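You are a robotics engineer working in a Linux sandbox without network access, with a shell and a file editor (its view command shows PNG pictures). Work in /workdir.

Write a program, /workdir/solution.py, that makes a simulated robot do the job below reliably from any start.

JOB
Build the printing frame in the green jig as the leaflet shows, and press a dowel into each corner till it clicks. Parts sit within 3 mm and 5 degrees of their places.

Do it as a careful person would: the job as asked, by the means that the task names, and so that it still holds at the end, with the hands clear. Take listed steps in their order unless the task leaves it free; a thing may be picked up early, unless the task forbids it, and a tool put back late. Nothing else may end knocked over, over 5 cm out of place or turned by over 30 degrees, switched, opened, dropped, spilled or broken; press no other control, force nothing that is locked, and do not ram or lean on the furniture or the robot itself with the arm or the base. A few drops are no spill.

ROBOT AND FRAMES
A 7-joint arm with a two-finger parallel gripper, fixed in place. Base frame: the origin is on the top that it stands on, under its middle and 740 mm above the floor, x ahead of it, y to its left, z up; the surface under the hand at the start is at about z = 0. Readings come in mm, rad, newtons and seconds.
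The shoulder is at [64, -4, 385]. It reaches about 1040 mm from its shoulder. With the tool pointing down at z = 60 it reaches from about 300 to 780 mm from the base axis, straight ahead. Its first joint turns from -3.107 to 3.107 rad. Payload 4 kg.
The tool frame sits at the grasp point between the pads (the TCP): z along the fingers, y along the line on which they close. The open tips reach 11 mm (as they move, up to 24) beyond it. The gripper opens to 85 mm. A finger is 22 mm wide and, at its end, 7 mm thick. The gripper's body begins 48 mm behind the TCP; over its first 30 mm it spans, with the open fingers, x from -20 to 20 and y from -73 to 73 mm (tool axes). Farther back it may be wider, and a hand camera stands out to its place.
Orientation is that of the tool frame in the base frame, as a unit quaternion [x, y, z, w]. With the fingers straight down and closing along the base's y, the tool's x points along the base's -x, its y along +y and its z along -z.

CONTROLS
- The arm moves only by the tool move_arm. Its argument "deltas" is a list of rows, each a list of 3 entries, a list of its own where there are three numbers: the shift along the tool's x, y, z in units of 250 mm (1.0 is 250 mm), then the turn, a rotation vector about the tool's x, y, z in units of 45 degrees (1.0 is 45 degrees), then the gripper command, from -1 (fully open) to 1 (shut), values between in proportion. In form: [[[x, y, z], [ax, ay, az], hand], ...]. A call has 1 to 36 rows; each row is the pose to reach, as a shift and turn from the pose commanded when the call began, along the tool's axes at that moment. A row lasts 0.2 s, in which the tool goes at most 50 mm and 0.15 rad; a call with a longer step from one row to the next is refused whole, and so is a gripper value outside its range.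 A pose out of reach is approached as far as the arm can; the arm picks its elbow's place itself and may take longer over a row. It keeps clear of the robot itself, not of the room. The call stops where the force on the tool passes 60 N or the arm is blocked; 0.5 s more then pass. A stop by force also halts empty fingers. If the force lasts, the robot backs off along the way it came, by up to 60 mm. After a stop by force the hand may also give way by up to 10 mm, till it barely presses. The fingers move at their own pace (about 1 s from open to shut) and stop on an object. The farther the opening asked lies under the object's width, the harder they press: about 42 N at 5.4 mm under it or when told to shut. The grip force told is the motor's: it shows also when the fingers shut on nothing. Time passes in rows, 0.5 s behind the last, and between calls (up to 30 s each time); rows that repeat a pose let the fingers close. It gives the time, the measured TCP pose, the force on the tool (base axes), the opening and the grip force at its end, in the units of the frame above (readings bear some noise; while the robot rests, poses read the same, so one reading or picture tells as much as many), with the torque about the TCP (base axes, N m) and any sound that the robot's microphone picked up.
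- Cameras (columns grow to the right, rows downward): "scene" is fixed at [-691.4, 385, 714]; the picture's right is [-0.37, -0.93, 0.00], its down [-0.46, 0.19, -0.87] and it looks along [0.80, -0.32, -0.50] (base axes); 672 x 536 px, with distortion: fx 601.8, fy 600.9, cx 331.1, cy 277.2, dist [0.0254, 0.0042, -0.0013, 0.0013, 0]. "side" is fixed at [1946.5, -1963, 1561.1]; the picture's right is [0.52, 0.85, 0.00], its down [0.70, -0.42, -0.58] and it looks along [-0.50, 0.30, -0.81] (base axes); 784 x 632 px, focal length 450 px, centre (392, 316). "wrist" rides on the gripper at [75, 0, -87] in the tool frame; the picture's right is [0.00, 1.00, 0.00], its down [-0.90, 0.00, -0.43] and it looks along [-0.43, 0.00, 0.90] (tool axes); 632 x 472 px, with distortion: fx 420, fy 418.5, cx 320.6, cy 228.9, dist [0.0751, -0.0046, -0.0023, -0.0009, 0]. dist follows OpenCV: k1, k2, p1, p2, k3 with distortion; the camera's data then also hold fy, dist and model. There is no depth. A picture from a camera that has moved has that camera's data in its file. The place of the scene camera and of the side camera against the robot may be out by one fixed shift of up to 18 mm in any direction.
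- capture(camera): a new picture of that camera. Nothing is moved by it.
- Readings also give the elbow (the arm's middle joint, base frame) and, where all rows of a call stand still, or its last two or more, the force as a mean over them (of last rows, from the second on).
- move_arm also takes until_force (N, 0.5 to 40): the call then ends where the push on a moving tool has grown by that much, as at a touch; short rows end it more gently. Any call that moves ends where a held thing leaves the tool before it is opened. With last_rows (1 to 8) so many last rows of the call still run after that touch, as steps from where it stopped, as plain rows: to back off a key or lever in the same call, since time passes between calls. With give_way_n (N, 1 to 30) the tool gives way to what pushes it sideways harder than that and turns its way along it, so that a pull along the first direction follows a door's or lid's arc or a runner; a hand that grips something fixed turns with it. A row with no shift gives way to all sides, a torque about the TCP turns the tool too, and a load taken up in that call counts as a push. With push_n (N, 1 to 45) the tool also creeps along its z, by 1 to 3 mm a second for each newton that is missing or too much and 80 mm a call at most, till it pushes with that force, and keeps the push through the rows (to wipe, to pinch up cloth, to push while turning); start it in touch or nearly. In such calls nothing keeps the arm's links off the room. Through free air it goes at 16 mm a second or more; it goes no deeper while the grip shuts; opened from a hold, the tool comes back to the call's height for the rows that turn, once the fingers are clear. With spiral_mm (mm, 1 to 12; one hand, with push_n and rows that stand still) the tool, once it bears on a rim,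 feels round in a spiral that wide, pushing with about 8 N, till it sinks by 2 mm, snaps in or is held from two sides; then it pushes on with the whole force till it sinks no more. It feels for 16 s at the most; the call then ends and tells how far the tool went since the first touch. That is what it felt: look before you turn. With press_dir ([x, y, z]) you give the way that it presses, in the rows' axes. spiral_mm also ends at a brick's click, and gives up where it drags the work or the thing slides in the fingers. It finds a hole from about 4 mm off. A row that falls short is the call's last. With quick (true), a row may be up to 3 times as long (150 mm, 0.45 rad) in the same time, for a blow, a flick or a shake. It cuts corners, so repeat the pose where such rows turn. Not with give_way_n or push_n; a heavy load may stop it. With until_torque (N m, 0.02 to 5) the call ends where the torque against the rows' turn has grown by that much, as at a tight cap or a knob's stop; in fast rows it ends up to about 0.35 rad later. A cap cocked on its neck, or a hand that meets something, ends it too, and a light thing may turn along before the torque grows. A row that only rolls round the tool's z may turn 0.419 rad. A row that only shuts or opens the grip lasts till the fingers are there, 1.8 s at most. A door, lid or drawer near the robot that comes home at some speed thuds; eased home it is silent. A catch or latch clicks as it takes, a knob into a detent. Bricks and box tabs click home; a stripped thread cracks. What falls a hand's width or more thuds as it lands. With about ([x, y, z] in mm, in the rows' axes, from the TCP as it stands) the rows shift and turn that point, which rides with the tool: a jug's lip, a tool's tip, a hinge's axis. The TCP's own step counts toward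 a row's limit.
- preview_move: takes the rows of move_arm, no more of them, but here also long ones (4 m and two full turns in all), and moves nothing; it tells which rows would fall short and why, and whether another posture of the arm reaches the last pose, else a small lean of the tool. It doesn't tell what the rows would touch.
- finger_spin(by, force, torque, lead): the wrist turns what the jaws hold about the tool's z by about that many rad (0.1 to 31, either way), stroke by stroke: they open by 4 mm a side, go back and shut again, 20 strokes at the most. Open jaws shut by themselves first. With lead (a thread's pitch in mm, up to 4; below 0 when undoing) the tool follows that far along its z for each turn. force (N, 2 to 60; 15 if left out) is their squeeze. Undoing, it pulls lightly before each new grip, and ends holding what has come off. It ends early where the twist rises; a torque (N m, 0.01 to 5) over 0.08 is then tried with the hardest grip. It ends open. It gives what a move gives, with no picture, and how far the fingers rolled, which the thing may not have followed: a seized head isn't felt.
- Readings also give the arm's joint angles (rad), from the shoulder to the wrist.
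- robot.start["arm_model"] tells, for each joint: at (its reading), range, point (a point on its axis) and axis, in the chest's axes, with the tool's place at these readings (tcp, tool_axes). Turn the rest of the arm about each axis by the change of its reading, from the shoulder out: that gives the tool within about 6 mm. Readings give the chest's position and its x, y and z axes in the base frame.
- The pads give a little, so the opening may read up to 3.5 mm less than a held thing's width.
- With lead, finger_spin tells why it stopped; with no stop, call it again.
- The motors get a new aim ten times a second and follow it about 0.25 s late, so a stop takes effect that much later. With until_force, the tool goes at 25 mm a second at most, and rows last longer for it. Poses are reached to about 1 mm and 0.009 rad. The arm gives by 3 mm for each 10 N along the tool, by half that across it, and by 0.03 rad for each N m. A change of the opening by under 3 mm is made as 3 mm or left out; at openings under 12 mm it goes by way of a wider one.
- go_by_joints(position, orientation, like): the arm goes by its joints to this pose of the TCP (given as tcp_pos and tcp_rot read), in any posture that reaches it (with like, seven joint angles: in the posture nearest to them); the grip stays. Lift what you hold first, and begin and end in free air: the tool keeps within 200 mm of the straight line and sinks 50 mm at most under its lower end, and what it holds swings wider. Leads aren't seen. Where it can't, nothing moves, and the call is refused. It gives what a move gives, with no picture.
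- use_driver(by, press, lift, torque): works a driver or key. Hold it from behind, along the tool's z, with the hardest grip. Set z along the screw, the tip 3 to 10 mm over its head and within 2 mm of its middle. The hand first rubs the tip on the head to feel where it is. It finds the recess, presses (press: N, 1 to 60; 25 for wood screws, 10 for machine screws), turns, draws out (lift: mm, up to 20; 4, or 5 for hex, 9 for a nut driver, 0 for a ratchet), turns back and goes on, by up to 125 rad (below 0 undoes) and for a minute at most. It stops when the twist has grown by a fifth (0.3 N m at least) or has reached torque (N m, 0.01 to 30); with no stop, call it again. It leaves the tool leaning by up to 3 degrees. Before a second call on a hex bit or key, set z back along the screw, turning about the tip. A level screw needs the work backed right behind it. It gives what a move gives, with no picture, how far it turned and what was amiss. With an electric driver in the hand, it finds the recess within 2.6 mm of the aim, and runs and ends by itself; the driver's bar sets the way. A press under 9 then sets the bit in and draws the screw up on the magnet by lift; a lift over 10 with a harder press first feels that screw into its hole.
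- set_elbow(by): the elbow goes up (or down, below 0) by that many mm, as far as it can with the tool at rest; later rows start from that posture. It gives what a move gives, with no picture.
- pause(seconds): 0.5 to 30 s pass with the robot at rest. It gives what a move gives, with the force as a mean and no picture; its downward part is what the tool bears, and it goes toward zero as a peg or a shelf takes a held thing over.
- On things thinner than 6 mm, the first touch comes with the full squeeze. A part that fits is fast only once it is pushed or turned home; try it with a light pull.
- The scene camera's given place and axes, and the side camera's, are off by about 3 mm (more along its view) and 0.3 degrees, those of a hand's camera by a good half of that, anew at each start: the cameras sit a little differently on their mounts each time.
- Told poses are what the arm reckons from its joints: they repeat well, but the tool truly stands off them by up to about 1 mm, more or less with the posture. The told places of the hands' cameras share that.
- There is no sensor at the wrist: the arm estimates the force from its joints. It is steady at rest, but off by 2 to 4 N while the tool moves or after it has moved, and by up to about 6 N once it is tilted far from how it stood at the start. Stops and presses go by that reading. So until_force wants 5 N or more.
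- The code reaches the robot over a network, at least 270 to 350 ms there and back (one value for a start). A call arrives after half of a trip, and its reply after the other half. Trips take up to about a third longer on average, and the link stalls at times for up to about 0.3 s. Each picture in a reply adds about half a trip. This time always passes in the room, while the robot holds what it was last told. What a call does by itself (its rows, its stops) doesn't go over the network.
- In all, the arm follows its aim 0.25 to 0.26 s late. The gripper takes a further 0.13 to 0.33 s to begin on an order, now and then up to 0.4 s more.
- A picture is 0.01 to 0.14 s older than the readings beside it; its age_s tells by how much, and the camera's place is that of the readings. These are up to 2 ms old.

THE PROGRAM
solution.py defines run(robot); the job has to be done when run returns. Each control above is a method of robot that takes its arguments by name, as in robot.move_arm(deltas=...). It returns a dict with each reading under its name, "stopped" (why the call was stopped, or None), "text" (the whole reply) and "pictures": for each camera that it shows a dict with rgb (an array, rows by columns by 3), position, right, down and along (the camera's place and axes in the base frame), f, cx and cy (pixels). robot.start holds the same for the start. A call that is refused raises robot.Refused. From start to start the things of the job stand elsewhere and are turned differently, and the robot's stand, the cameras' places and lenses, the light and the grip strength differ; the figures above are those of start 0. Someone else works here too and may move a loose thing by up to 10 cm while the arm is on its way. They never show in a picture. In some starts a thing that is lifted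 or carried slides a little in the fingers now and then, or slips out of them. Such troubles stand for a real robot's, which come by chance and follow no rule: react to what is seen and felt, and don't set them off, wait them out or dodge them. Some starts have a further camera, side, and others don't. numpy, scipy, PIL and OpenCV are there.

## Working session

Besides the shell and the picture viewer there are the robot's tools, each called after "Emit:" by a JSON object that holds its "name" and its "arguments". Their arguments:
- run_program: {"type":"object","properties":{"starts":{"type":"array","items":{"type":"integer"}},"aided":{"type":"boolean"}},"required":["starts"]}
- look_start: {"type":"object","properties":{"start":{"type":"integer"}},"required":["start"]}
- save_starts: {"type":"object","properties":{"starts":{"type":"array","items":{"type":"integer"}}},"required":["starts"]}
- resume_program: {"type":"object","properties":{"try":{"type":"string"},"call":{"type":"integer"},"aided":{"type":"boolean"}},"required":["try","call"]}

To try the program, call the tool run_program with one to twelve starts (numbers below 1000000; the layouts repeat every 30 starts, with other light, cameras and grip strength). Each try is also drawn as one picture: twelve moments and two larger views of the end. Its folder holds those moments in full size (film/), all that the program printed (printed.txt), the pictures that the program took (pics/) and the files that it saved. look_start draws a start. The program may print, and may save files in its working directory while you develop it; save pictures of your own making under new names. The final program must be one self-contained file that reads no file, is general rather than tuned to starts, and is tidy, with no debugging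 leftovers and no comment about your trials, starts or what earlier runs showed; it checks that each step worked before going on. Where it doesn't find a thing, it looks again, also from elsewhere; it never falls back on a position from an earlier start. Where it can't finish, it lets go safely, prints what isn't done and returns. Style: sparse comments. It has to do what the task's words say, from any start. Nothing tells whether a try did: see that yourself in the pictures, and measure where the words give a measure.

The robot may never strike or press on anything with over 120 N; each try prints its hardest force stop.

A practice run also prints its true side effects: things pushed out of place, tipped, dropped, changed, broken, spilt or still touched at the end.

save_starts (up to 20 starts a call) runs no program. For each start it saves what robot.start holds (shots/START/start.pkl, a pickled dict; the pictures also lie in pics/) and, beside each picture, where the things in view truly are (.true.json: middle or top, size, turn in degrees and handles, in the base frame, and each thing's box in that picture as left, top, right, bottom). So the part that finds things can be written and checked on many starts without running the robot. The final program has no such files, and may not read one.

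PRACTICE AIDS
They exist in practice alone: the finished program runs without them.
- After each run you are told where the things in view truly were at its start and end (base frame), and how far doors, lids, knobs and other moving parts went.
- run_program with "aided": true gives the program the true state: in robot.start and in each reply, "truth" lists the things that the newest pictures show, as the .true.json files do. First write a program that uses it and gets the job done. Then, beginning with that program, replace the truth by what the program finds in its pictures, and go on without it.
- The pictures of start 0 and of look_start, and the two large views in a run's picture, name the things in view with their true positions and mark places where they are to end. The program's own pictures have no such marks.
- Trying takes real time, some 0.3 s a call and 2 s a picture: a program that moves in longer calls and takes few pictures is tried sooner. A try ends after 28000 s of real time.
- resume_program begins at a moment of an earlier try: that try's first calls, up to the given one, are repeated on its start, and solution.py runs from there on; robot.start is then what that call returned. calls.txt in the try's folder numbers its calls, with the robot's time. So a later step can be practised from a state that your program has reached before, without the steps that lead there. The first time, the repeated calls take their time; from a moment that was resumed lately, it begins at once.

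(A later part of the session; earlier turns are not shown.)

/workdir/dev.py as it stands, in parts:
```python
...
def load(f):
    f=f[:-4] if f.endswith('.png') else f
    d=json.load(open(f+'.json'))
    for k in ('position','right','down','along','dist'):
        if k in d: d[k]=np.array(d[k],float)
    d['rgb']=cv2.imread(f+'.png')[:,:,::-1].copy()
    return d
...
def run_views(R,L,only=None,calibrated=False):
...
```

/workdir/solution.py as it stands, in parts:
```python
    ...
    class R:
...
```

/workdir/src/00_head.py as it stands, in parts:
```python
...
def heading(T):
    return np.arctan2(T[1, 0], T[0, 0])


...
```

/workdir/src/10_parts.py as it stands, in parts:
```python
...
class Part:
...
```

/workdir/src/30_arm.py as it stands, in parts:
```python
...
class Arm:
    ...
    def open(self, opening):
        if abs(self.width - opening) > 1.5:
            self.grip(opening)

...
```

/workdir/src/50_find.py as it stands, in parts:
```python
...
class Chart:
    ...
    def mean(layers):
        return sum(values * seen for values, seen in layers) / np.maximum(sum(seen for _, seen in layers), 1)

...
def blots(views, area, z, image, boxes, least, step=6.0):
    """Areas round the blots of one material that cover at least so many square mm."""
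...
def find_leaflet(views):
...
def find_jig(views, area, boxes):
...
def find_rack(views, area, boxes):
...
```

```bash
cd /workdir && cat src/50_find.py src/60_look.py; cat lib.py dev.py solution.py
```

```text
# ---------------------------------------------------------------- finding things

def kept(work):
    """Works an image out once for each view."""
    def image(view):
        if work not in view.images:
            view.images[work] = work(view)
        return view.images[work]
    return image


@kept
def greenness(view):
    return ramp(view.tones()[0], -0.12, -0.22)


@kept
def woodness(view):
    a, b, _ = view.tones()
    return ramp(a, 0.08, 0.13) * ramp(a, 0.55, 0.45) * ramp(b, 0.04, 0.1)


@kept
def pinkness(view):
    a, b, g = view.tones(1.0)
    pink = ramp(a - 0.25 * b + 0.03 * g, 0.18, 0.215) * ramp(a, 0.55, 0.45) * ramp(g, -1.6, -1.2) * ramp(b, 0.08, 0.14)
    filled = cv2.morphologyEx(pink, cv2.MORPH_CLOSE, cv2.getStructuringElement(cv2.MORPH_ELLIPSE, (25, 25)))
    return np.where(view.raw[..., 0] > 225, filled, pink)


def paperness(view):
    a, b, g = view.tones(2.0)
    paper = ramp(a - b, 0.015, 0.045) * ramp(a, 0.1, 0.07) * ramp(g, -0.35, -0.1)
    plain = ramp(np.abs(a), 0.1, 0.06) * (1 - paper)
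    return paper - 0.7 * plain


@kept
def paleness(view):
    return np.log(np.maximum(view.rgb @ np.float32(PALE), 5) / 88)


class Chart:
    """A level grid on which views are laid over each other, to search them for a pattern."""

    def __init__(self, views, area, step, boxes):
        self.views, self.step, self.boxes = views, step, boxes
        x, y = (np.arange(low, high + step, step) for low, high in np.transpose(area))
        self.xy = grid(x, y).reshape(len(x), len(y), 2)

    def layers(self, z, images):
        """Each view's image at the height z, and where the view sees that."""
        points = np.dstack([self.xy, np.full(self.xy.shape[:2], z)])
        return [(view.sample(image, view.project(points)), view.sees(points, self.boxes))
                for view, image in zip(self.views, images)]

    @staticmethod
    def mean(layers):
        return sum(values * seen for values, seen in layers) / np.maximum(sum(seen for _, seen in layers), 1)

    def slopes(self, layers):
        """Gradients along x and y, at most 1 long."""
        slopes = []
        for values, seen in layers:
            slope = np.array(np.gradient(cv2.GaussianBlur(values, (0, 0), 2.0 / self.step), self.step))
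            slopes.append((slope / np.maximum(np.hypot(*slope), 0.05), ndimage.binary_erosion(seen, iterations=2)))
        return self.mean(slopes)

    def search(self, layers, pattern, radius, yaws, count=1, apart=20):
        """Best places as (score, x, y, yaw); pattern(u, v, yaw) weighs each layer in the thing's frame."""
        ticks = np.arange(-np.ceil(radius / self.step), np.ceil(radius / self.step) + 1) * self.step
        x, y = np.meshgrid(ticks, ticks, indexing="ij")
        layers = [np.float32(layer) for layer in layers]
        best, turned = np.full(self.xy.shape[:2], -np.inf), np.zeros(self.xy.shape[:2])
        for yaw in yaws:
            c, s = np.cos(yaw), np.sin(yaw)
            score = sum(cv2.filter2D(layer, -1, np.float32(kernel), borderType=cv2.BORDER_CONSTANT)
                        for layer, kernel in zip(layers, pattern(c * x + s * y, c * y - s * x, yaw)))
            turned[score > best] = yaw
            best = np.maximum(best, score)
        peaks = np.argwhere((best == ndimage.maximum_filter(best, int(apart / self.step) | 1)) & (best > 0))
        found = [(best[i, j], *self.xy[i, j], turned[i, j]) for i, j in peaks]
        return sorted(found, reverse=True)[:count]


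def patch(u, v, half_u, half_v, soft=3.0):
    return ramp(np.abs(u), half_u + soft / 2, half_u - soft / 2) * ramp(np.abs(v), half_v + soft / 2, half_v - soft / 2)


def share(weights):
    return weights / weights.sum()


def turns(end, step):
    return np.arange(0, end, step) * DEG


def best_fit(shape, guesses, views, loose, boxes, **options):
    fits = [Fit(shape, T, views, loose, boxes, **options) for T in guesses]
    return max(fits, key=lambda fit: fit.count, default=None)


def around(centre, half):
    return np.array([centre[:2]]) + [[-half], [half]]


WORKSPACE = np.array([(-520, -620), (1000, 1000)])


def blots(views, area, z, image, boxes, least, step=6.0):
    """Areas round the blots of one material that cover at least so many square mm."""
    chart = Chart(views, area, step, boxes)
    mask = chart.mean(chart.layers(z, [image(view) for view in views])) > 0.45
    labels, _ = ndimage.label(ndimage.binary_closing(mask, iterations=2))
    cells = [chart.xy[labels == k] for k in 1 + np.flatnonzero(np.bincount(labels.ravel())[1:] * step ** 2 > least)]
    return [np.array([xy.min(0) - 25, xy.max(0) + 25]) for xy in cells]


def find_leaflet(views):
    images, levels = [paperness(view) for view in views], (0, 30, 80, 130, 180, 230, 265)

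    def pattern(u, v, yaw):
        for z in levels:
            across = v - (z - 136) / np.tan(LEAFLET_SLOPE)
            if z in (0, 265):
                inward = across * (130 - z) > 0
                yield share(patch(u, across, 200, 16, 8) * inward) - share(patch(u, across, 200, 24, 8) * ~inward)
            else:
                yield share(patch(u, across, 210, 6, 8)) - 0.6 * share(patch(np.abs(u) - 230, across, 16, 6, 8))

    chart = Chart(views, WORKSPACE, 10.0, STAND)
    layers = [chart.mean(chart.layers(z, images)) for z in levels]
    found = [place for start in turns(360, 60)
             for place in chart.search(layers, pattern, 280, start + turns(60, 6), 2, 60)]
    found = sorted((place for place in found if place[0] > 2 and (flat(0, 0, 0, -place[3]) @ shift(*place[1:3]))[1, 3] > 200), reverse=True)
    log("leaflet", np.array(found[:3]))
    guesses = [flat(x, y, 136, yaw) @ turn(x=LEAFLET_SLOPE) for _, x, y, yaw in found[:2]]
    return best_fit(LEAFLET, guesses, views, (15, 6, 10, 0.3, 2, 2), STAND, reaches=(18, 12, 8, 4, 2))


def find_jig(views, area, boxes):
    def pattern(u, v, yaw):
        inside = patch(u, v, 175, 125, 5)
        rim = inside - patch(u, v, 157, 107, 5)
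        return [share(rim) + 0.5 * share(patch(u, v, 110, 60, 5)) - share(patch(u, v, 193, 143, 5) - inside)]

    guesses = []
    for part in blots(views, area, DECK, greenness, boxes, 15000):
        chart = Chart(views, part + [[-60], [60]], 5.0, boxes)
        green = chart.mean(chart.layers(DECK, [2 * greenness(view) - 1 for view in views]))
        guesses += [flat(x, y, 0, yaw) for score, x, y, yaw in chart.search([green], pattern, 245, turns(180, 3))
                    if score > 1]
    return best_fit(JIG, guesses, views, (8, 8, 1, 0.1, 0.1, 3), boxes, reaches=(10, 6, 4, 2.5, 1.5, 1))


def darkness(values, step):
    """How much darker than its surroundings a spot of a hole's size is."""
    size = int(17 / step) | 1
    closed = cv2.morphologyEx(values, cv2.MORPH_CLOSE, np.ones((size, size), np.uint8))
    return ramp(closed - values, 0.2, 0.8)


def find_rack(views, area, boxes):
    def pattern(u, v, yaw):
        inside = patch(u, v, 90, 115, 4)
        spots = sum(np.exp(-((u + 65) ** 2 + (v - y) ** 2) / 32) for y in (-75, -25, 25, 75))
        return (share(inside) - share(patch(u, v, 106, 131, 4) - inside),
                1.5 * (share(spots) - share(patch(u + 65, v, 10, 95))))

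    guesses = []
    for part in blots(views, area, BOARD, woodness, boxes, 15000):
        chart = Chart(views, part, 4.0, boxes)
        wood = chart.mean(chart.layers(BOARD, [2 * woodness(view) - 1 for view in views]))
        holes = chart.mean([(darkness(values, chart.step), seen)
                            for values, seen in chart.layers(18, [paleness(view) for view in views])])
        found = chart.search([wood, holes], pattern, 175, turns(360, 4), 2)
        log("rack", np.array(found))
        guesses += [flat(x, y, 0, yaw) @ shift(-65) for score, x, y, yaw in found if score > 1]
    return best_fit(RACK, guesses, views, (8, 8, 0.7, 0.1, 0.1, 3), boxes, reaches=(8, 5, 3, 2, 1))


def bar_places(shape, views, area, boxes, level):
    chart = Chart(views, area, 3.0, boxes)
    pale = chart.layers(level, [paleness(view) for view in views])
    wood = chart.mean(chart.layers(level, [2 * woodness(view) - 1 for view in views]))
    seen = np.max([seen for _, seen in pale], 0)
    holes = chart.mean([(darkness(values, chart.step), seen) for values, seen in pale])
    end = shape.length / 2

    def pattern(u, v, yaw):
        sides = share(patch(u, np.abs(v) - BAR_WIDTH / 2, end, 1.5))
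        ends = share(patch(np.abs(u) - end, v, 1.5, 11))
        du, dv = -0.25 * ends * np.sign(u), -sides * np.sign(v)
        inside = share(patch(u, v, end, 10))
        spots = share(np.exp(-((np.abs(u) - shape.hole_at) ** 2 + v ** 2) / 30))
        return (np.cos(yaw) * du - np.sin(yaw) * dv, np.sin(yaw) * du + np.cos(yaw) * dv,
                0.6 * inside, 0.4 * spots - 1.5 * inside, -0.8 * inside)

    return chart.search([*chart.slopes(pale), wood, holes, seen], pattern, end + 6, turns(180, 2), 6, 24)


BAR_LOOSE = (8, 6, 4, 8, 3, 3)


def overlap(shape, T, boxes):
    """The share of a bar's or dowel's core that lies inside the boxes."""
    core = span(-0.4, 0.4, 0.1)[:, None] * shape.length
    core = apply(T, core * UP if shape is DOWEL else np.r_[core * (1, 0, 0) + 4 * UP, core * (1, 0, 0) - 4 * UP])
    return np.mean(np.min([box.distance(core) for box in boxes] + [np.ones(len(core))], 0) < 0)


def sift(fits, least, taken):
    """The good fits as parts, best first, without those that overlap a better one or the boxes taken."""
    parts, taken = [], list(taken)
    for fit in sorted(fits, key=lambda fit: -fit.share):
        log("  sift", fit.shape.length, fit.T[:3, 3], fit.share, fit.count, overlap(fit.shape, fit.T, taken))
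        if fit.share > least and overlap(fit.shape, fit.T, taken) < 0.35:
            parts.append(Part(fit.shape, fit.T))
            parts[-1].fit = fit
            taken += parts[-1].boxes
    return parts


def find_bars(shapes, views, area, boxes, taken, level=30.0):
    fits = []
    for part in blots(views, area, level, woodness, boxes, 2500):
        for shape in shapes:
            fits += [Fit(shape, flat(x, y, level - BAR_HEIGHT / 2, yaw), views, BAR_LOOSE, boxes, (8, 6, 4, 2.5, 1.5, 1))
                     for score, x, y, yaw in bar_places(shape, views, part, boxes, level) if score > 0.2]
    return sift(fits, 0.55, taken)

def ground(xy, boxes):
    """Height of the top of whatever lies at these places."""
    height = np.zeros(len(xy))
    for box in boxes:
        top = box.T[2, 3] + np.abs(box.T[2, :3]) @ box.half + box.radius
        over = box.distance(np.c_[xy, np.full(len(xy), box.T[2, 3])]) < 0
        height[over] = np.maximum(height[over], top)
    return height


def lying(x, y, z, yaw, slope=0.0):
    """Pose of a dowel whose axis points along yaw; its x axis points down."""
    return flat(x, y, z, yaw) @ turn(y=np.pi / 2 - slope)


def resting(x, y, yaw, boxes):
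    """How a dowel comes to rest at this place."""
    s = span(-16.5, 16.5, 1.5)
    height = ground(np.array([x, y]) + s[:, None] * (np.cos(yaw), np.sin(yaw)), boxes)
    slopes = np.arange(-40, 41) * DEG
    middles = (height - np.tan(slopes)[:, None] * s).max(1) + DOWEL_RADIUS / np.cos(slopes)
    return lying(x, y, middles.min(), yaw, slopes[middles.argmin()])


def pink_share(T, views, boxes):
    """How pink the dowel's visible middle is."""
    axis = apply(T, span(-13, 13, 2.6)[:, None] * UP)
    values = []
    for view in views:
        points = axis + 4 * unit(view.eye - axis)
        values += view.sample(pinkness(view), view.project(points))[view.sees(points, boxes)].tolist()
    return np.sum(values) / max(len(values), 6)


def dowel_places(view, area, boxes):
    """Points at the table's height behind which the view shows something like a dowel, with its heading."""
    def pattern(u, v, yaw):
        body = patch(u, v, 17, 4.5, 1.5)
        return [share(body) - 0.45 * share(patch(u, v, 22, 11, 1.5) - patch(u, v, 18, 6.5, 1.5))]

    places = []
    for part in blots([view], area, 8, pinkness, boxes, 60, 3.0):
        chart = Chart([view], part, 1.5, boxes)
        found = chart.search([chart.mean(chart.layers(8, [pinkness(view)]))], pattern, 26, turns(180, 6), 6, 14)
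        places += [(np.array([x, y, 8]), yaw) for score, x, y, yaw in found if score > 0.3]
    return places


def fit_dowel(T, views, boxes, loose=(1.5, 4, 4, 12, 5, 0.01)):
    fit = Fit(DOWEL, T, views, loose, boxes, (4, 3, 2, 1.5, 1))
    fit.share = min(fit.share + 0.3, 1) * pink_share(fit.T, views, boxes)
    return fit


def find_dowels(views, area, screens, boxes, sockets):
    """Dowels that lie on the boxes or the table, or stand in the sockets."""
    guesses = [T for T in sockets if pink_share(T, views, screens) > 0.6]
    fits = [fit_dowel(T, views, screens + boxes, (0.7, 0.7, 3, 2, 2, 0.01)) for T in guesses]
    guesses = []
    for view in views[-2:]:
        for point, yaw in dowel_places(view, area, screens):
            for z in np.array([0, BOARD, DECK, FRAME_TOP]) + DOWEL_RADIUS:
                x, y, _ = point + (view.eye - point) * (z - 8) / (view.eye[2] - 8)
                for T in (resting(x, y, yaw, boxes), lying(x, y, z, yaw)):
                    supported = np.abs(ground((x, y) + 5 * circle(8)[:, :2], boxes) + DOWEL_RADIUS - z).min() < 2.5
                    if supported and abs(T[2, 3] - z) < 4 and all(
                            norm(T[:3, 3] - G[:3, 3]) > 2 or abs(T[:3, 2] @ G[:3, 2]) < 0.99 for G in guesses):
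                        guesses.append(T)
    fits += [fit_dowel(T, views, screens + boxes) for T in guesses]
    return sift(fits, 0.5, [])


# ---------------------------------------------------------------- looking round

def ring_of_boxes(inner, height):
    return [Box(flat(60, 0, 0, a) @ shift(inner + 200), (200, 100 + 0.7 * inner, height)) for a in turns(360, 30)]


class Bench:
    """The arm, its camera and what is known of the things on the table."""

    def __init__(self, robot):
        self.robot, self.arm = robot, Arm(robot)
        self.planner = self.arm.planner
        picture = robot.start["pictures"]["wrist"]
        self.camera = Camera(inv(self.arm.T) @ camera_pose(picture))
        self.view = View(picture, self.camera, self.arm.width)
        self.leaflet = self.jig = self.rack = None
        self.loose, self.laid = [], {}

    def boxes(self, but=()):
        """The boxes of all the low things."""
        parts = [self.jig, self.rack] + self.loose + [self.in_jig(slot) for slot in self.laid if slot not in but]
        return [box for part in parts if part and part not in but for box in part.boxes]

    def screens(self):
        return STAND + (self.leaflet.boxes if self.leaflet else [])

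    def in_jig(self, slot):
        return Part(self.laid[slot].shape, self.jig.T @ self.laid[slot].T)

    def snap(self):
        self.view = View(self.robot.capture(camera="wrist")["pictures"]["wrist"], self.camera, self.arm.width)
        note_view(self.view)
        return self.view

    def travel(self, options):
        """Goes to the cheapest of the options (cost, pose, posture) that there is a way to; gives its index."""
        self.planner.things = self.boxes()
        costs = [cost + 0.4 * np.abs(q - self.arm.q).max() + 0.08 * np.abs(q - self.arm.q).sum()
                 for cost, _, q in options]
        for k in np.argsort(costs)[:5]:
            if self.arm.go(*options[k][1:]):
                return k
        raise Trouble("no way for the arm")

    def look(self, points, distance, unlike=(), apart=25 * DEG, like=()):
        """Takes a picture of the points from about that far, and from a side unlike that of other views."""
        points = np.atleast_2d(points)
        centre = (points.min(0) + points.max(0)) / 2
        self.arm.open(85)
        view, choices = self.view.imagined(np.eye(4), 85), []
        sight = view.rays([(view.centre[0], 0.34 * view.size[1])])[0]
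        ahead = np.arctan2(-sight[0], sight[2])
        for yaw, pitch, roll, far in grid(turns(360, 22.5), np.array([-30, -15, 0, 15, 30]) * DEG,
                                          np.array([-25, 0, 25]) * DEG, [1, 1.25]):
            T = turn(z=yaw) @ DOWNWARD @ turn(x=roll) @ turn(y=ahead + pitch)
            ray = T[:3, :3] @ sight
            T[:3, 3] = centre - far * distance * ray - T[:3, :3] @ view.eye
            cost = 2.5 * (1 + ray[2]) * 4 + 2 * (far - 1)
            cost += sum(10 * max(0, apart - np.arccos(ray @ unit(centre - other.eye))) for other in unlike)
            cost += sum(1 + T[:2, 0] @ other.tool[:2, 0] for other in like)
            choices.append((cost + 12 * (1 - view.imagined(T).sees(points, self.screens()).mean()), T))
        self.planner.things, options = self.boxes(), []
        for cost, T in sorted(choices, key=lambda choice: choice[0]):
            if len(options) > 20 and cost > min(option[0] for option in options) + 1:
                break
            postures, _, strains = self.planner.follow([T])
            if len(postures):
                clear = self.planner.gap(postures, self.arm.spheres()) > 22
                options += [(cost + strain, T, q) for q, strain in zip(postures[clear], strains[clear])]
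        self.travel(options)
        return self.snap()

    def sweep(self, azimuths, radius=470):
        return [self.look((60 + radius * np.cos(a), radius * np.sin(a), 0) + grid([-60, 60], [-60, 60], [0]), 620)
                for a in np.array(azimuths) * DEG]

    def survey(self):
        """Finds the leaflet, the jig and the rack, and calibrates the camera on the jig."""
        self.arm.line(raised(self.arm.aim, max(0, 400 - self.arm.aim[2, 3])))
        self.planner.room = ring_of_boxes(300, 262) + ring_of_boxes(700, 2000)
        views, jig, leaflet = [self.view], None, None
        for azimuths in ((130, 85, 45, 5, -35), (-60, -15, 25, 65, 105, 155)):
            views += self.sweep(azimuths)
            for view in views:
                view.note_grey()
            leaflet = find_leaflet(views)
            self.leaflet = Part(LEAFLET, leaflet.T) if leaflet and leaflet.share > 0.25 else None
            jig = find_jig(views, WORKSPACE, self.screens())
            if self.leaflet and jig and jig.share > 0.5:
                break
        if not self.leaflet or not jig or jig.share <= 0.5:
            raise Trouble("the jig or the leaflet is not to be seen")
        wall = Box(flat(*self.leaflet.at[:2], 0, heading(self.leaflet.T)) @ shift(y=600), (1200, 490, 2000))
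        self.planner.room = self.leaflet.boxes + [wall]
        self.jig = Part(JIG, jig.T)
        close = []
        for _ in range(3):
            close.append(self.look(self.jig_corners(), 360, like=close[-1:], unlike=close, apart=18 * DEG))
        self.jig.T = calibrate(self.camera, views + close, self.jig.T, self.screens())
        self.overview = views

    def jig_corners(self):
        return apply(self.jig.T, grid([-165, 0, 165], [-115, 0, 115], [DECK]))

import glob,time,json,os
for _f in sorted(glob.glob('/workdir/src/*.py')):
    exec(compile(open(_f).read(),_f,'exec'))
np.set_printoptions(precision=2,suppress=True,linewidth=200)
LOGF=None; VIEWS=[]
def log(*a):
    a=['%.2f'%x if isinstance(x,(float,np.floating)) else x for x in a]
    print(*a,flush=True,file=LOGF)
def note_view(v):
    VIEWS.append(dict(opening=float(v.opening),mount=v.camera.mount.tolist(),error=v.camera.error.tolist(),tool=v.tool.tolist()))
    json.dump(VIEWS,open('views.json','w')); log('VIEW',len(VIEWS),v.tool[:3,3],'axis',v.tool[:3,2],'w',v.opening)
import json,cv2,numpy as np,pickle
def load(f):
    f=f[:-4] if f.endswith('.png') else f
    d=json.load(open(f+'.json'))
    for k in ('position','right','down','along','dist'):
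        if k in d: d[k]=np.array(d[k],float)
    d['rgb']=cv2.imread(f+'.png')[:,:,::-1].copy()
    return d
def K(d): return np.array([[d['f'],0,d['cx']],[0,d.get('fy',d['f']),d['cy']],[0,0,1]])
def Rm(d): return np.array([d['right'],d['down'],d['along']])
def proj(d,P):
    P=np.asarray(P,float).reshape(-1,3); c=(P-d['position'])@Rm(d).T
    return cv2.projectPoints(c,np.zeros(3),np.zeros(3),K(d),d.get('dist',np.zeros(5)))[0].reshape(-1,2)
def ray(d,uv):
    n=cv2.undistortPoints(np.array(uv,float).reshape(-1,1,2),K(d),d.get('dist',np.zeros(5))).reshape(-1,2)
    return np.c_[n,np.ones(len(n))]@Rm(d)
def onz(d,uv,z):
    r=ray(d,uv); return d['position']+r*((z-d['position'][2])/r[:,2])[:,None]
def tri(obs):
    A=np.zeros((3,3));b=np.zeros(3)
    for d,uv in obs:
        r=ray(d,uv)[0]; r/=np.linalg.norm(r); M=np.eye(3)-np.outer(r,r); A+=M; b+=M@d['position']
    p=np.linalg.solve(A,b); return p,[np.round(proj(d,p)[0]-uv,1) for d,uv in obs]
def ortho(d,c,yaw,half,z,s):
    u=np.array([np.cos(yaw),np.sin(yaw),0]);v=np.array([-np.sin(yaw),np.cos(yaw),0])
    X,Y=np.meshgrid(np.arange(-half[0],half[0],1/s),-np.arange(-half[1],half[1],1/s))
    P=np.array([c[0],c[1],z])+X[...,None]*u+Y[...,None]*v
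    q=proj(d,P).reshape(X.shape+(2,)).astype(np.float32)
    return cv2.remap(d['rgb'],q[...,0],q[...,1],cv2.INTER_CUBIC)
import glob,os
def run_views(R,L,only=None,calibrated=False):
    info=json.load(open(R+'/views.json')); cam=L['Camera'](np.array(info[0]['mount']))
    F=sorted(glob.glob(R+'/pics/*wrist.png'),key=lambda f:int(os.path.basename(f).split('_')[0])); info=[dict(opening=85)]+info
    V=[]
    for i,(f,d) in enumerate(zip(F,info)):
        if i<6 or only is None or i in only:
            v=L['View'](load(f),cam,d['opening']); v.file=f
        else: v=None
        V.append(v)
    for v in V[:6]: v.note_grey()
    if calibrated: cam.error=np.array(info[-1]['error'])
    return cam,V
def truths(R,s):
    th=json.load(open('/workdir/truth.json'))[str(s)]
    if os.path.exists(R+'/truth.json'):
        for t in json.load(open(R+'/truth.json')):
            if not any(t['name']==u['name'] and t['centre']==u['centre'] for u in th): th.append(t)
    return th
def draw(v,fits,L,s=2,crop=None):
    im=cv2.resize(np.clip(v.raw*1.25,0,255).astype(np.uint8)[...,::-1],None,fx=s,fy=s,interpolation=cv2.INTER_CUBIC)
    im=np.ascontiguousarray(im); cs=cv2.findContours((cv2.resize(v.free,None,fx=s,fy=s)<.5).astype(np.uint8),0,1)[0]; cv2.drawContours(im,cs,-1,(255,255,0),1)
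    allp=[]
    for shape,f in fits:
        for m,P,h in zip(f.matches,f.poses,f.hits):
            if m.view is not v: continue
            for i in m.expected:
                p=(v.project(L['apply'](P,shape.edges[i,0]))+.5)*s-.5; allp.append(p)
                cv2.circle(im,tuple(np.round(p*16).astype(int)),16,(255,80,0) if i in h else (0,0,255),-1,cv2.LINE_AA,4)
    if crop and allp:
        c=np.mean(allp,0); im=cv2.getRectSubPix(im,(crop,crop),tuple(map(float,c)))
    return im
def tile(ims,cols,f='v/a.png'):
    ims=list(ims)+[np.zeros_like(ims[0])]*(-len(ims)%cols)
    cv2.imwrite(f,np.vstack([np.hstack(ims[i:i+cols]) for i in range(0,len(ims),cols)]))
def edge_table(shape,items,L,reach=3,sym=(0,0)):
    """items: (view,T); prints how far the found edge lies outside the model edge, mm"""
    G={}
    for v,T in items:
        m=L['Match'](v,shape,T,reach,L['STAND']); r=-m.misses(T)
        e=shape.edges[m.index]; k=((v.project(L['apply'](T,e[:,0]+e[:,3]))-v.project(L['apply'](T,e[:,0])))*m.normal).sum(1)
        for (p,t,f,fl,sg),x in zip(e,r/k):
            p=p.copy(); fl=fl.copy()
            for i in (0,1):
                if sym[i] and p[i]<0: p[i]*=-1; fl[i]*=-1
            ax=np.abs(fl).argmax()
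            hole=tuple(sg)==tuple(L['PALE']) and any(np.hypot(*(p[:2]-h))<6 for h in getattr(shape,'holes_',[]))
            key=('hole',round(p[2]),'%s%s'%('+-'[int(fl[ax]<0)],'xyz'[ax]),0) if hole else ('edge',round(p[2]),'%s%s'%('+-'[int(fl[ax]<0)],'xyz'[ax]),round(p[ax],1))
            G.setdefault(key,[]).append(x)
    for k in sorted(G): print(k,len(G[k]),np.percentile(G[k],[25,50,75]))
exec(open('/workdir/lib.py').read())
def run(robot):
    global LOGF
    LOGF=open('log.txt','w')
    truth=list(robot.start['truth']); cap=robot.capture
    class R:
        def __getattr__(s,k): return getattr(robot,k)
        def capture(s,**k):
            r=cap(**k)
            for t in r['truth']:
                if t not in truth: truth.append(t)
            json.dump(truth,open('truth.json','w')); return r
    b=Bench(R()); t=time.time(); b.survey(); log('survey time',time.time()-t)
    T=lambda t:flat(*t['centre'],t['yaw']*DEG)
    for n,h in (('long frame bar',150),('short frame bar',100)):
        P=np.concatenate([apply(T(t),[(-h,0,12),(0,0,12),(h,0,12)]) for t in truth if t['name']==n])
        b.look(P,300)
    D=[t['centre'] for t in truth if t['name']=='beech dowel']
    v=b.look(D,320); b.look(D,320,unlike=[v])
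    for d in D[:4]:
        v=b.look(d,200); b.look(d,200,unlike=[v])
    print('done',time.time()-t)
```

View /workdir/start0/pics/000_scene.png

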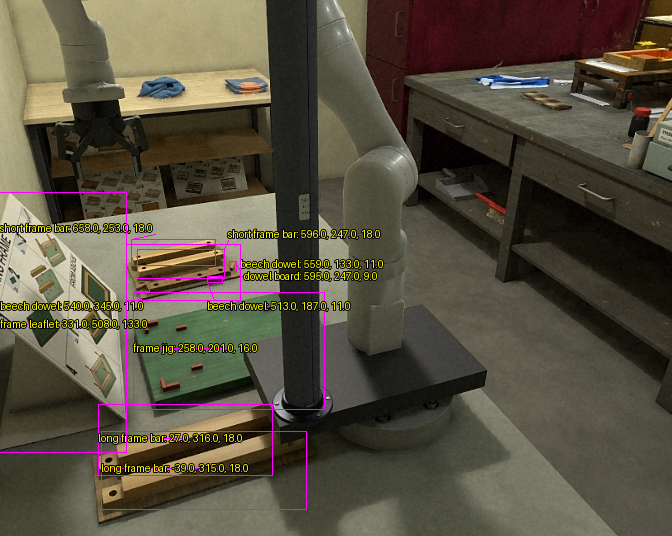

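```bash
cd /workdir && cat lay.py; python3 -c "
import json
t=json.load(open('truth.json'))
for x in t['0']: print(x)
"; ls v; ls runs; cat runs/010_start0/log.txt | head -50
```

```text
import json,cv2,numpy as np
T=json.load(open('truth.json'))
ims=[]
for s in range(30):
    im=np.full((400,380,3),255,np.uint8)
    def P(p): return (int((p[0]+250)*0.33),int((800-p[1])*0.33))
    def rect(c,sz,yaw,col,th=1):
        a=np.radians(yaw);u=np.array([np.cos(a),np.sin(a)]);v=np.array([-u[1],u[0]])
        pts=np.array([P(np.array(c[:2])+i*u*sz[0]/2+j*v*sz[1]/2) for i,j in((1,1),(1,-1),(-1,-1),(-1,1))])
        cv2.polylines(im,[pts],True,col,th,cv2.LINE_AA)
    rect((17,46),(210,344),0,(0,0,0)); cv2.circle(im,P((-59,169)),9,(0,0,0),-1); cv2.circle(im,P((60,0)),int(243*.33),(200,200,200)); cv2.circle(im,P((60,0)),int(730*.33),(200,200,200))
    for t in T[str(s)]:
        n=t['name'];col={'frame jig':(0,150,0),'beech dowel':(0,0,255),'frame leaflet':(200,100,0)}.get(n,(0,120,200))
        if n=='beech dowel': rect(t['centre'],(10,34 if t['tilt']>40 else 10),t['yaw'],col,2)
        else: rect(t['centre'],t['size'],t['yaw'],col)
    cv2.putText(im,str(s),(5,20),0,.7,(0,0,0),2); ims.append(im)
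cv2.imwrite('v/a.png',np.vstack([np.hstack(ims[i:i+5]) for i in range(0,15,5)]))
cv2.imwrite('v/b.png',np.vstack([np.hstack(ims[i:i+5]) for i in range(15,30,5)]))
{'name': 'frame jig', 'centre': [258.0, 201.0, 16.0], 'size': [350.0, 250.0, 31.0], 'yaw': -88.0, 'tilt': 0, 'foot_top_z': [0.0, 31.0]}
{'name': 'long frame bar', 'centre': [-39.0, 315.0, 18.0], 'size': [300.0, 28.0, 24.0], 'yaw': 91.0, 'tilt': 0, 'foot_top_z': [6.0, 30.0]}
{'name': 'short frame bar', 'centre': [596.0, 247.0, 18.0], 'size': [200.0, 28.0, 24.0], 'yaw': 95.0, 'tilt': 0, 'foot_top_z': [6.0, 30.0]}
{'name': 'long frame bar', 'centre': [27.0, 316.0, 18.0], 'size': [300.0, 28.0, 24.0], 'yaw': 91.0, 'tilt': 0, 'foot_top_z': [6.0, 30.0]}
{'name': 'short frame bar', 'centre': [658.0, 253.0, 18.0], 'size': [200.0, 28.0, 24.0], 'yaw': 95.0, 'tilt': 0, 'foot_top_z': [6.0, 30.0]}
{'name': 'beech dowel', 'centre': [513.0, 187.0, 11.0], 'size': [10.0, 10.0, 34.0], 'yaw': 178.0, 'tilt': 90, 'foot_top_z': [5.0, 17.0]}
{'name': 'beech dowel', 'centre': [540.0, 345.0, 11.0], 'size': [10.0, 10.0, 34.0], 'yaw': 34.0, 'tilt': 90, 'foot_top_z': [5.0, 17.0]}
{'name': 'beech dowel', 'centre': [559.0, 133.0, 11.0], 'size': [10.0, 10.0, 34.0], 'yaw': 63.0, 'tilt': 90, 'foot_top_z': [5.0, 17.0]}
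{'name': 'beech dowel', 'centre': [557.0, 174.0, 11.0], 'size': [10.0, 10.0, 34.0], 'yaw': 1.0, 'tilt': 90, 'foot_top_z': [5.0, 17.0]}
{'name': 'frame leaflet', 'centre': [331.0, 508.0, 133.0], 'size': [420.0, 193.0, 265.0], 'yaw': -2.0, 'tilt': 0, 'foot_top_z': [0.0, 265.0]}
{'name': 'dowel board', 'centre': [595.0, 247.0, 9.0], 'size': [180.0, 230.0, 18.0], 'yaw': 5.0, 'tilt': 0, 'foot_top_z': [0.0, 18.0]}
a.png
b.png
scene0.png
scene1.png
scene2.png
wrist0.png
wrist1.png
wrist2.png
003_start9
004_start0
005_start16
006_start28
007_start16
008_start1
008_start7
009_start0
009_start1
009_start2
009_start3
009_start4
009_start5
009_start6
009_start7
009_start8
009_start9
010_start0
010_start1
010_start12
010_start18
010_start6
010_start7
VIEW 1 [-77.42 429.27 486.43] axis [-0.48 -0.2  -0.85] w 85.10
VIEW 2 [143.88 451.19 516.28] axis [-0.26  0.11 -0.96] w 85.10
VIEW 3 [410.04 289.63 515.71] axis [-0.11  0.26 -0.96] w 85.10
VIEW 4 [511.02  -2.23 516.68] axis [ 0.11  0.26 -0.96] w 85.10
VIEW 5 [ 402.19 -287.63  516.25] axis [ 0.26  0.11 -0.96] w 85.10
leaflet [[  4.73 330.   490.     6.18]
 [  4.73 340.   500.     0.  ]
 [  2.33 290.   460.     5.13]]
VIEW 6 [304.96 202.52 367.73] axis [-0.28 -0.   -0.96] w 85.10
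VIEW 7 [302.47 200.26 368.1 ] axis [ 0.02 -0.   -1.  ] w 85.10
VIEW 8 [213.85 202.31 368.32] axis [-0.02 -0.   -1.  ] w 85.10
camera [-0.01  0.25  1.65] [ 0.06  0.15 -0.12] [0.05 0.05 0.04] [0.02 0.02 0.02]
survey time 85.30
VIEW 9 [ 27.07 348.75 227.63] axis [-0.2  -0.2  -0.96] w 85.10
VIEW 10 [660.28 217.37 227.75] axis [-0.19  0.2  -0.96] w 85.10
VIEW 11 [578.65 222.05 228.91] axis [-0.26  0.1  -0.96] w 85.10
VIEW 12 [524.37 333.3  212.61] axis [-0.02 -0.42 -0.91] w 85.10
VIEW 13 [556.37 169.67 108.86] axis [-0.26  0.11 -0.96] w 85.10
VIEW 14 [539.71 243.42  99.25] axis [-0.1  -0.48 -0.87] w 85.10
VIEW 15 [583.47 328.16 109.06] axis [-0.26  0.11 -0.96] w 85.10
VIEW 16 [581.46 299.12  99.62] axis [-0.4   0.28 -0.87] w 85.10
VIEW 17 [576.65  90.98 109.09] axis [-0.11  0.26 -0.96] w 85.10
VIEW 18 [600.26  86.83  99.6 ] axis [-0.41  0.28 -0.87] w 85.10
VIEW 19 [575.03 131.51 108.77] axis [-0.11  0.25 -0.96] w 85.10
VIEW 20 [577.74 115.52  99.54] axis [-0.27  0.41 -0.87] w 85.10
```

```bash
cd /workdir && python3 lay.py && python3 - <<'E'
import json
T=json.load(open('truth.json'))
import numpy as np
for s in range(30):
    th=T[str(s)]
    r=[t for t in th if t['name']=='dowel board']
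    if not r: print(s,'no board'); continue
    r=r[0]; a=np.radians(r['yaw']); R=np.array([[np.cos(a),np.sin(a)],[-np.sin(a),np.cos(a)]])
    out=[]
    for t in th:
        if t['name']=='beech dowel':
            p=R@(np.array(t['centre'][:2])-r['centre'][:2]); out.append('(%d,%d,z%d,y%d,t%d,r%d)'%(p[0],p[1],t['centre'][2],(t['yaw']-r['yaw'])%180,t['tilt'],np.hypot(t['centre'][0]-60,t['centre'][1])))
    sb=[tuple((R@(np.array(t['centre'][:2])-r['centre'][:2])).round().astype(int).tolist()) for t in th if t['name']=='short frame bar']
    print(s,sb,' '.join(out))
E
```

```text
0 [(1, 0), (63, 0)] (-86,-52,z11,y173,t90,r490) (-46,102,z11,y29,t90,r591) (-45,-110,z11,y58,t90,r516) (-44,-69,z11,y176,t90,r526)
1 no board
2 no board
3 no board
4 [(1, 0), (83, 105)] (52,-16,z11,y34,t90,r680) (-141,16,z5,y173,t90,r488) (-43,128,z5,y93,t90,r606) (-33,15,z11,y88,t90,r595)
5 no board
6 no board
7 no board
8 no board
9 [(1, 1), (63, 1)] (-111,39,z5,y29,t90,r558) (-36,-87,z11,y156,t90,r567) (-48,-141,z5,y87,t90,r540) (-106,90,z5,y148,t90,r592)
10 [(1, 0), (63, 0)] (103,-121,z5,y173,t90,r673) (-63,145,z5,y107,t90,r621) (-132,-59,z5,y1,t90,r460) (-41,-158,z5,y80,t90,r524)
11 no board
12 [(1, 0), (63, 0)] (-111,64,z5,y0,t90,r570) (-32,38,z11,y45,t90,r615) (-56,-104,z11,y77,t90,r522) (47,-121,z9,y63,t106,r612)
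13 [(-29, -105), (94, 4)] (41,-141,z5,y71,t90,r622) (-90,-125,z5,y106,t90,r501) (14,134,z5,y135,t90,r714) (-81,121,z9,y115,t73,r631)
14 no board
15 [(1, 0), (64, 0)] (-102,-61,z5,y13,t90,r512) (-33,0,z11,y16,t90,r599) (-84,108,z11,y175,t90,r608)
16 [(-10, 45), (63, -1)] (-127,47,z5,y36,t90,r557) (17,-81,z11,y127,t90,r649) (-109,-9,z5,y6,t90,r548) (-63,152,z5,y60,t90,r666)
17 no board
18 [(1, 0), (59, -112)] (-87,-22,z11,y166,t90,r509) (-98,-128,z5,y167,t90,r450) (-105,-82,z5,y2,t90,r463) (-118,114,z5,y168,t90,r571)
19 no board
20 no board
21 [(1, 0), (74, 63)] (-164,-123,z5,y3,t90,r498) (-32,79,z11,y18,t90,r670) (-150,-64,z5,y160,t90,r518) (-36,-18,z11,y9,t90,r639)
22 [(-8, -110), (63, 0)] (-87,-48,z11,y12,t90,r604) (-5,24,z11,y38,t90,r711) (-11,127,z8,y47,t101,r762) (-102,85,z8,y120,t77,r664)
23 [(1, 0), (84, 9)] (-103,-33,z5,y167,t90,r561) (-33,-63,z11,y54,t90,r604) (-35,-9,z11,y131,t90,r631)
24 no board
25 [(1, -1), (63, 0)] (-98,-34,z5,y164,t90,r570) (-121,58,z5,y172,t90,r604) (-32,52,z11,y33,t90,r672) (-41,92,z11,y170,t90,r687)
26 [(1, 0), (63, 0)] (-40,-62,z11,y160,t90,r570) (-80,-165,z5,y73,t90,r499) (-86,126,z5,y87,t90,r631) (-57,114,z11,y8,t90,r645)
27 no board
28 no board
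29 [(1, 0), (63, 0)] (-106,-46,z5,y152,t90,r517) (-78,-108,z11,y35,t90,r518) (-97,122,z5,y133,t90,r620) (-65,75,z23,y90,t0,r616)
```

View /workdir/v/a.png

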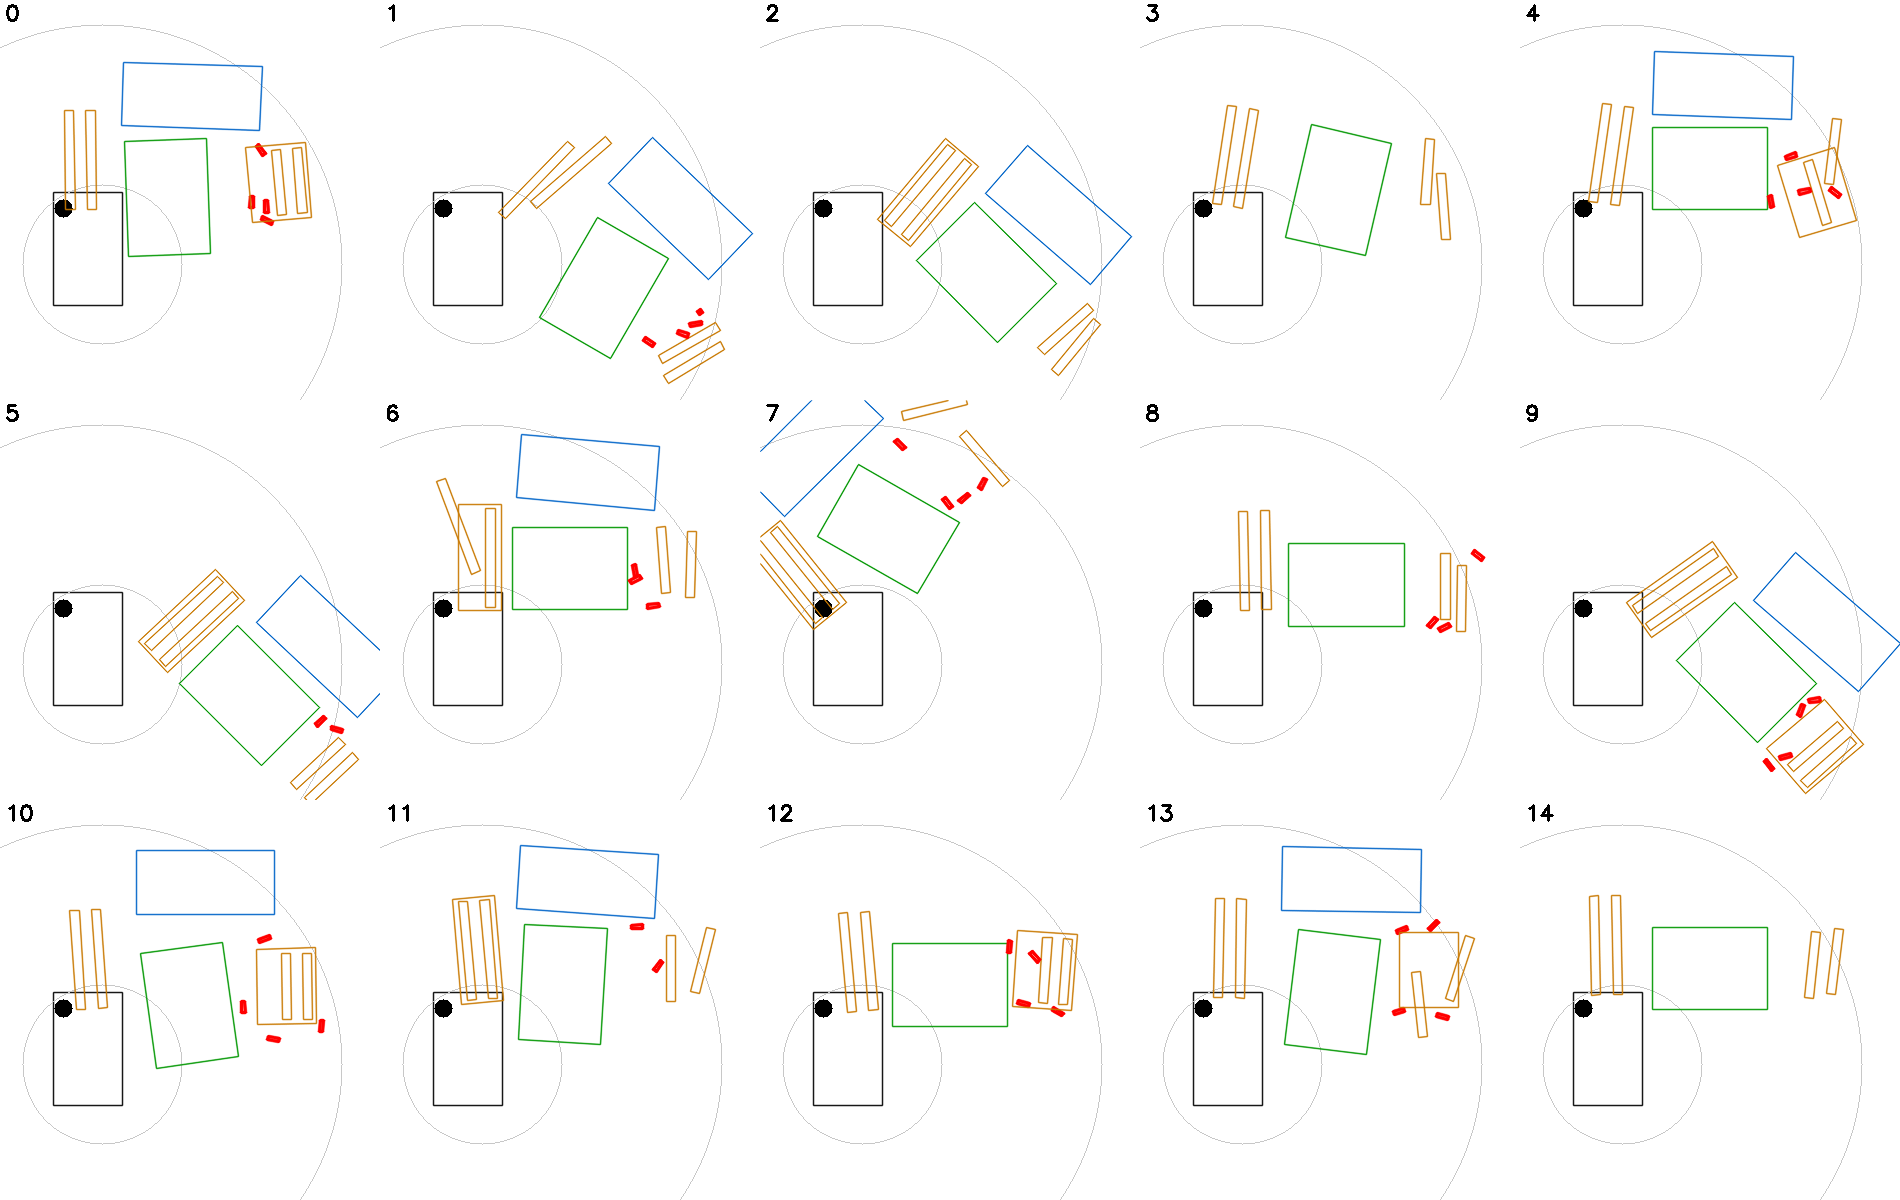

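```bash
cd /workdir && cat > t5.py <<'E'
import sys
exec(open('lib.py').read()); from dev import *
for s in (0,1,6,7,12,18):
    R='runs/010_start%d'%s; cam,V=run_views(R,globals(),[6,7,8],True)
    lf=find_leaflet(V[:6]); scr=STAND+Part(LEAFLET,lf.T).boxes; jig=Part(JIG,find_jig(V[:9],WORKSPACE,scr).T)
    t=time.time(); B=blots(V[:6],WORKSPACE,15,woodness,scr+jig.boxes,2500)
    print(s,time.time()-t,[(b.mean(0).round().tolist(),(b[1]-b[0]).tolist()) for b in B])
    t=time.time(); r=find_rack(V[:6],WORKSPACE,scr+jig.boxes); print('  rack',r and (r.T[:3,3],heading(r.T)/DEG,r.share),time.time()-t)
E
python3 t5.py
```

```text
leaflet [[  4.99 330.   500.     6.18]
 [  4.89 330.   500.     0.  ]
 [  2.94 400.   550.     0.42]]
0 1.2907335758209229 [([-4.0, 334.0], [182.0, 326.0]), ([590.0, 244.0], [242.0, 290.0])]
rack [[  0.9   17.   363.     0.  ]
 [  0.9  -31.   359.     3.21]]
rack [[  2.34 593.   247.     0.07]
 [  1.26 589.   299.     0.14]]
  rack (array([529.71, 241.31,  -0.17]), np.float64(5.144952522590439), np.float64(0.7691326530612245)) 2.840394973754883
leaflet [[   4.63  660.    160.      5.55]
 [   3.29  650.    180.      5.03]
 [   2.57  180.   -540.      4.08]]
1 1.3338510990142822 [([272.0, 232.0], [398.0, 362.0]), ([683.0, -236.0], [320.0, 314.0])]
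rack [[  1.14 223.   195.     5.79]
 [  1.11 287.   259.     5.24]]
rack [[   2.33  687.   -237.      5.24]
 [   1.32  643.   -261.      5.24]]
  rack (array([ 654.93, -181.32,   -1.38]), np.float64(-60.20143956507093), np.float64(0.7043478260869566)) 3.6578004360198975
leaflet [[  4.31 380.   580.     6.18]
 [  3.82 380.   580.     0.  ]
 [  3.18 400.   650.     0.  ]]
6 2.4282567501068115 [([23.0, 364.0], [248.0, 446.0]), ([614.0, 295.0], [254.0, 296.0])]
rack [[  1.2   27.   377.     3.21]
 [  0.99  23.   425.     3.28]]
rack [[  2.1  627.   307.     0.  ]
 [  1.18 627.   355.     0.  ]]
  rack (array([562.65, 306.34,  -0.27]), np.float64(-1.8194011375887535), np.float64(0.8382687927107062)) 3.543260335922241
leaflet [[   3.29  -90.    660.      0.73]
 [   2.52 -250.    660.      5.45]
 [   2.28  -70.    660.      1.05]]
7 1.2652289867401123 [([-136.0, 283.0], [338.0, 344.0]), ([335.0, 649.0], [392.0, 392.0])]
rack [[   1.16 -159.    309.      0.42]
 [   1.13 -175.    301.      4.12]]
rack [[  1.92 311.   643.     0.77]
 [  1.36 275.   679.     0.77]]
  rack (array([264.1 , 597.93,  -0.7 ]), np.float64(45.14765118353301), np.float64(0.8600405679513184)) 3.753711223602295
leaflet [[  4.88 360.   510.     0.  ]
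 [  4.34 350.   510.     6.18]
 [  3.4  300.   520.     0.  ]]
12 1.6282308101654053 [([50.0, 313.0], [206.0, 368.0]), ([602.0, 271.0], [254.0, 308.0])]
rack [[  1.08  51.   357.     0.  ]
 [  0.93  27.   353.     3.35]]
rack [[  2.45 613.   281.     6.21]
 [  1.41 613.   233.     6.21]]
  rack (array([549.53, 287.09,   0.18]), np.float64(-3.838188462546822), np.float64(0.924219910846954)) 4.457417964935303
leaflet [[  4.12 380.   560.     6.18]
 [  4.07 390.   570.     0.  ]
 [  2.89 400.   630.     0.  ]]
18 2.3458189964294434 [([-25.0, 385.0], [200.0, 428.0]), ([557.0, 253.0], [260.0, 392.0])]
rack [[  0.96 -37.   391.     3.28]
 [  0.78 -61.   411.     4.68]]
rack [[  2.4  577.   295.     0.  ]
 [  1.51 577.   247.     0.  ]]
  rack (array([511.37, 295.7 ,  -0.16]), np.float64(0.39142901207850234), np.float64(0.7798816568047338)) 3.4242241382598877
```

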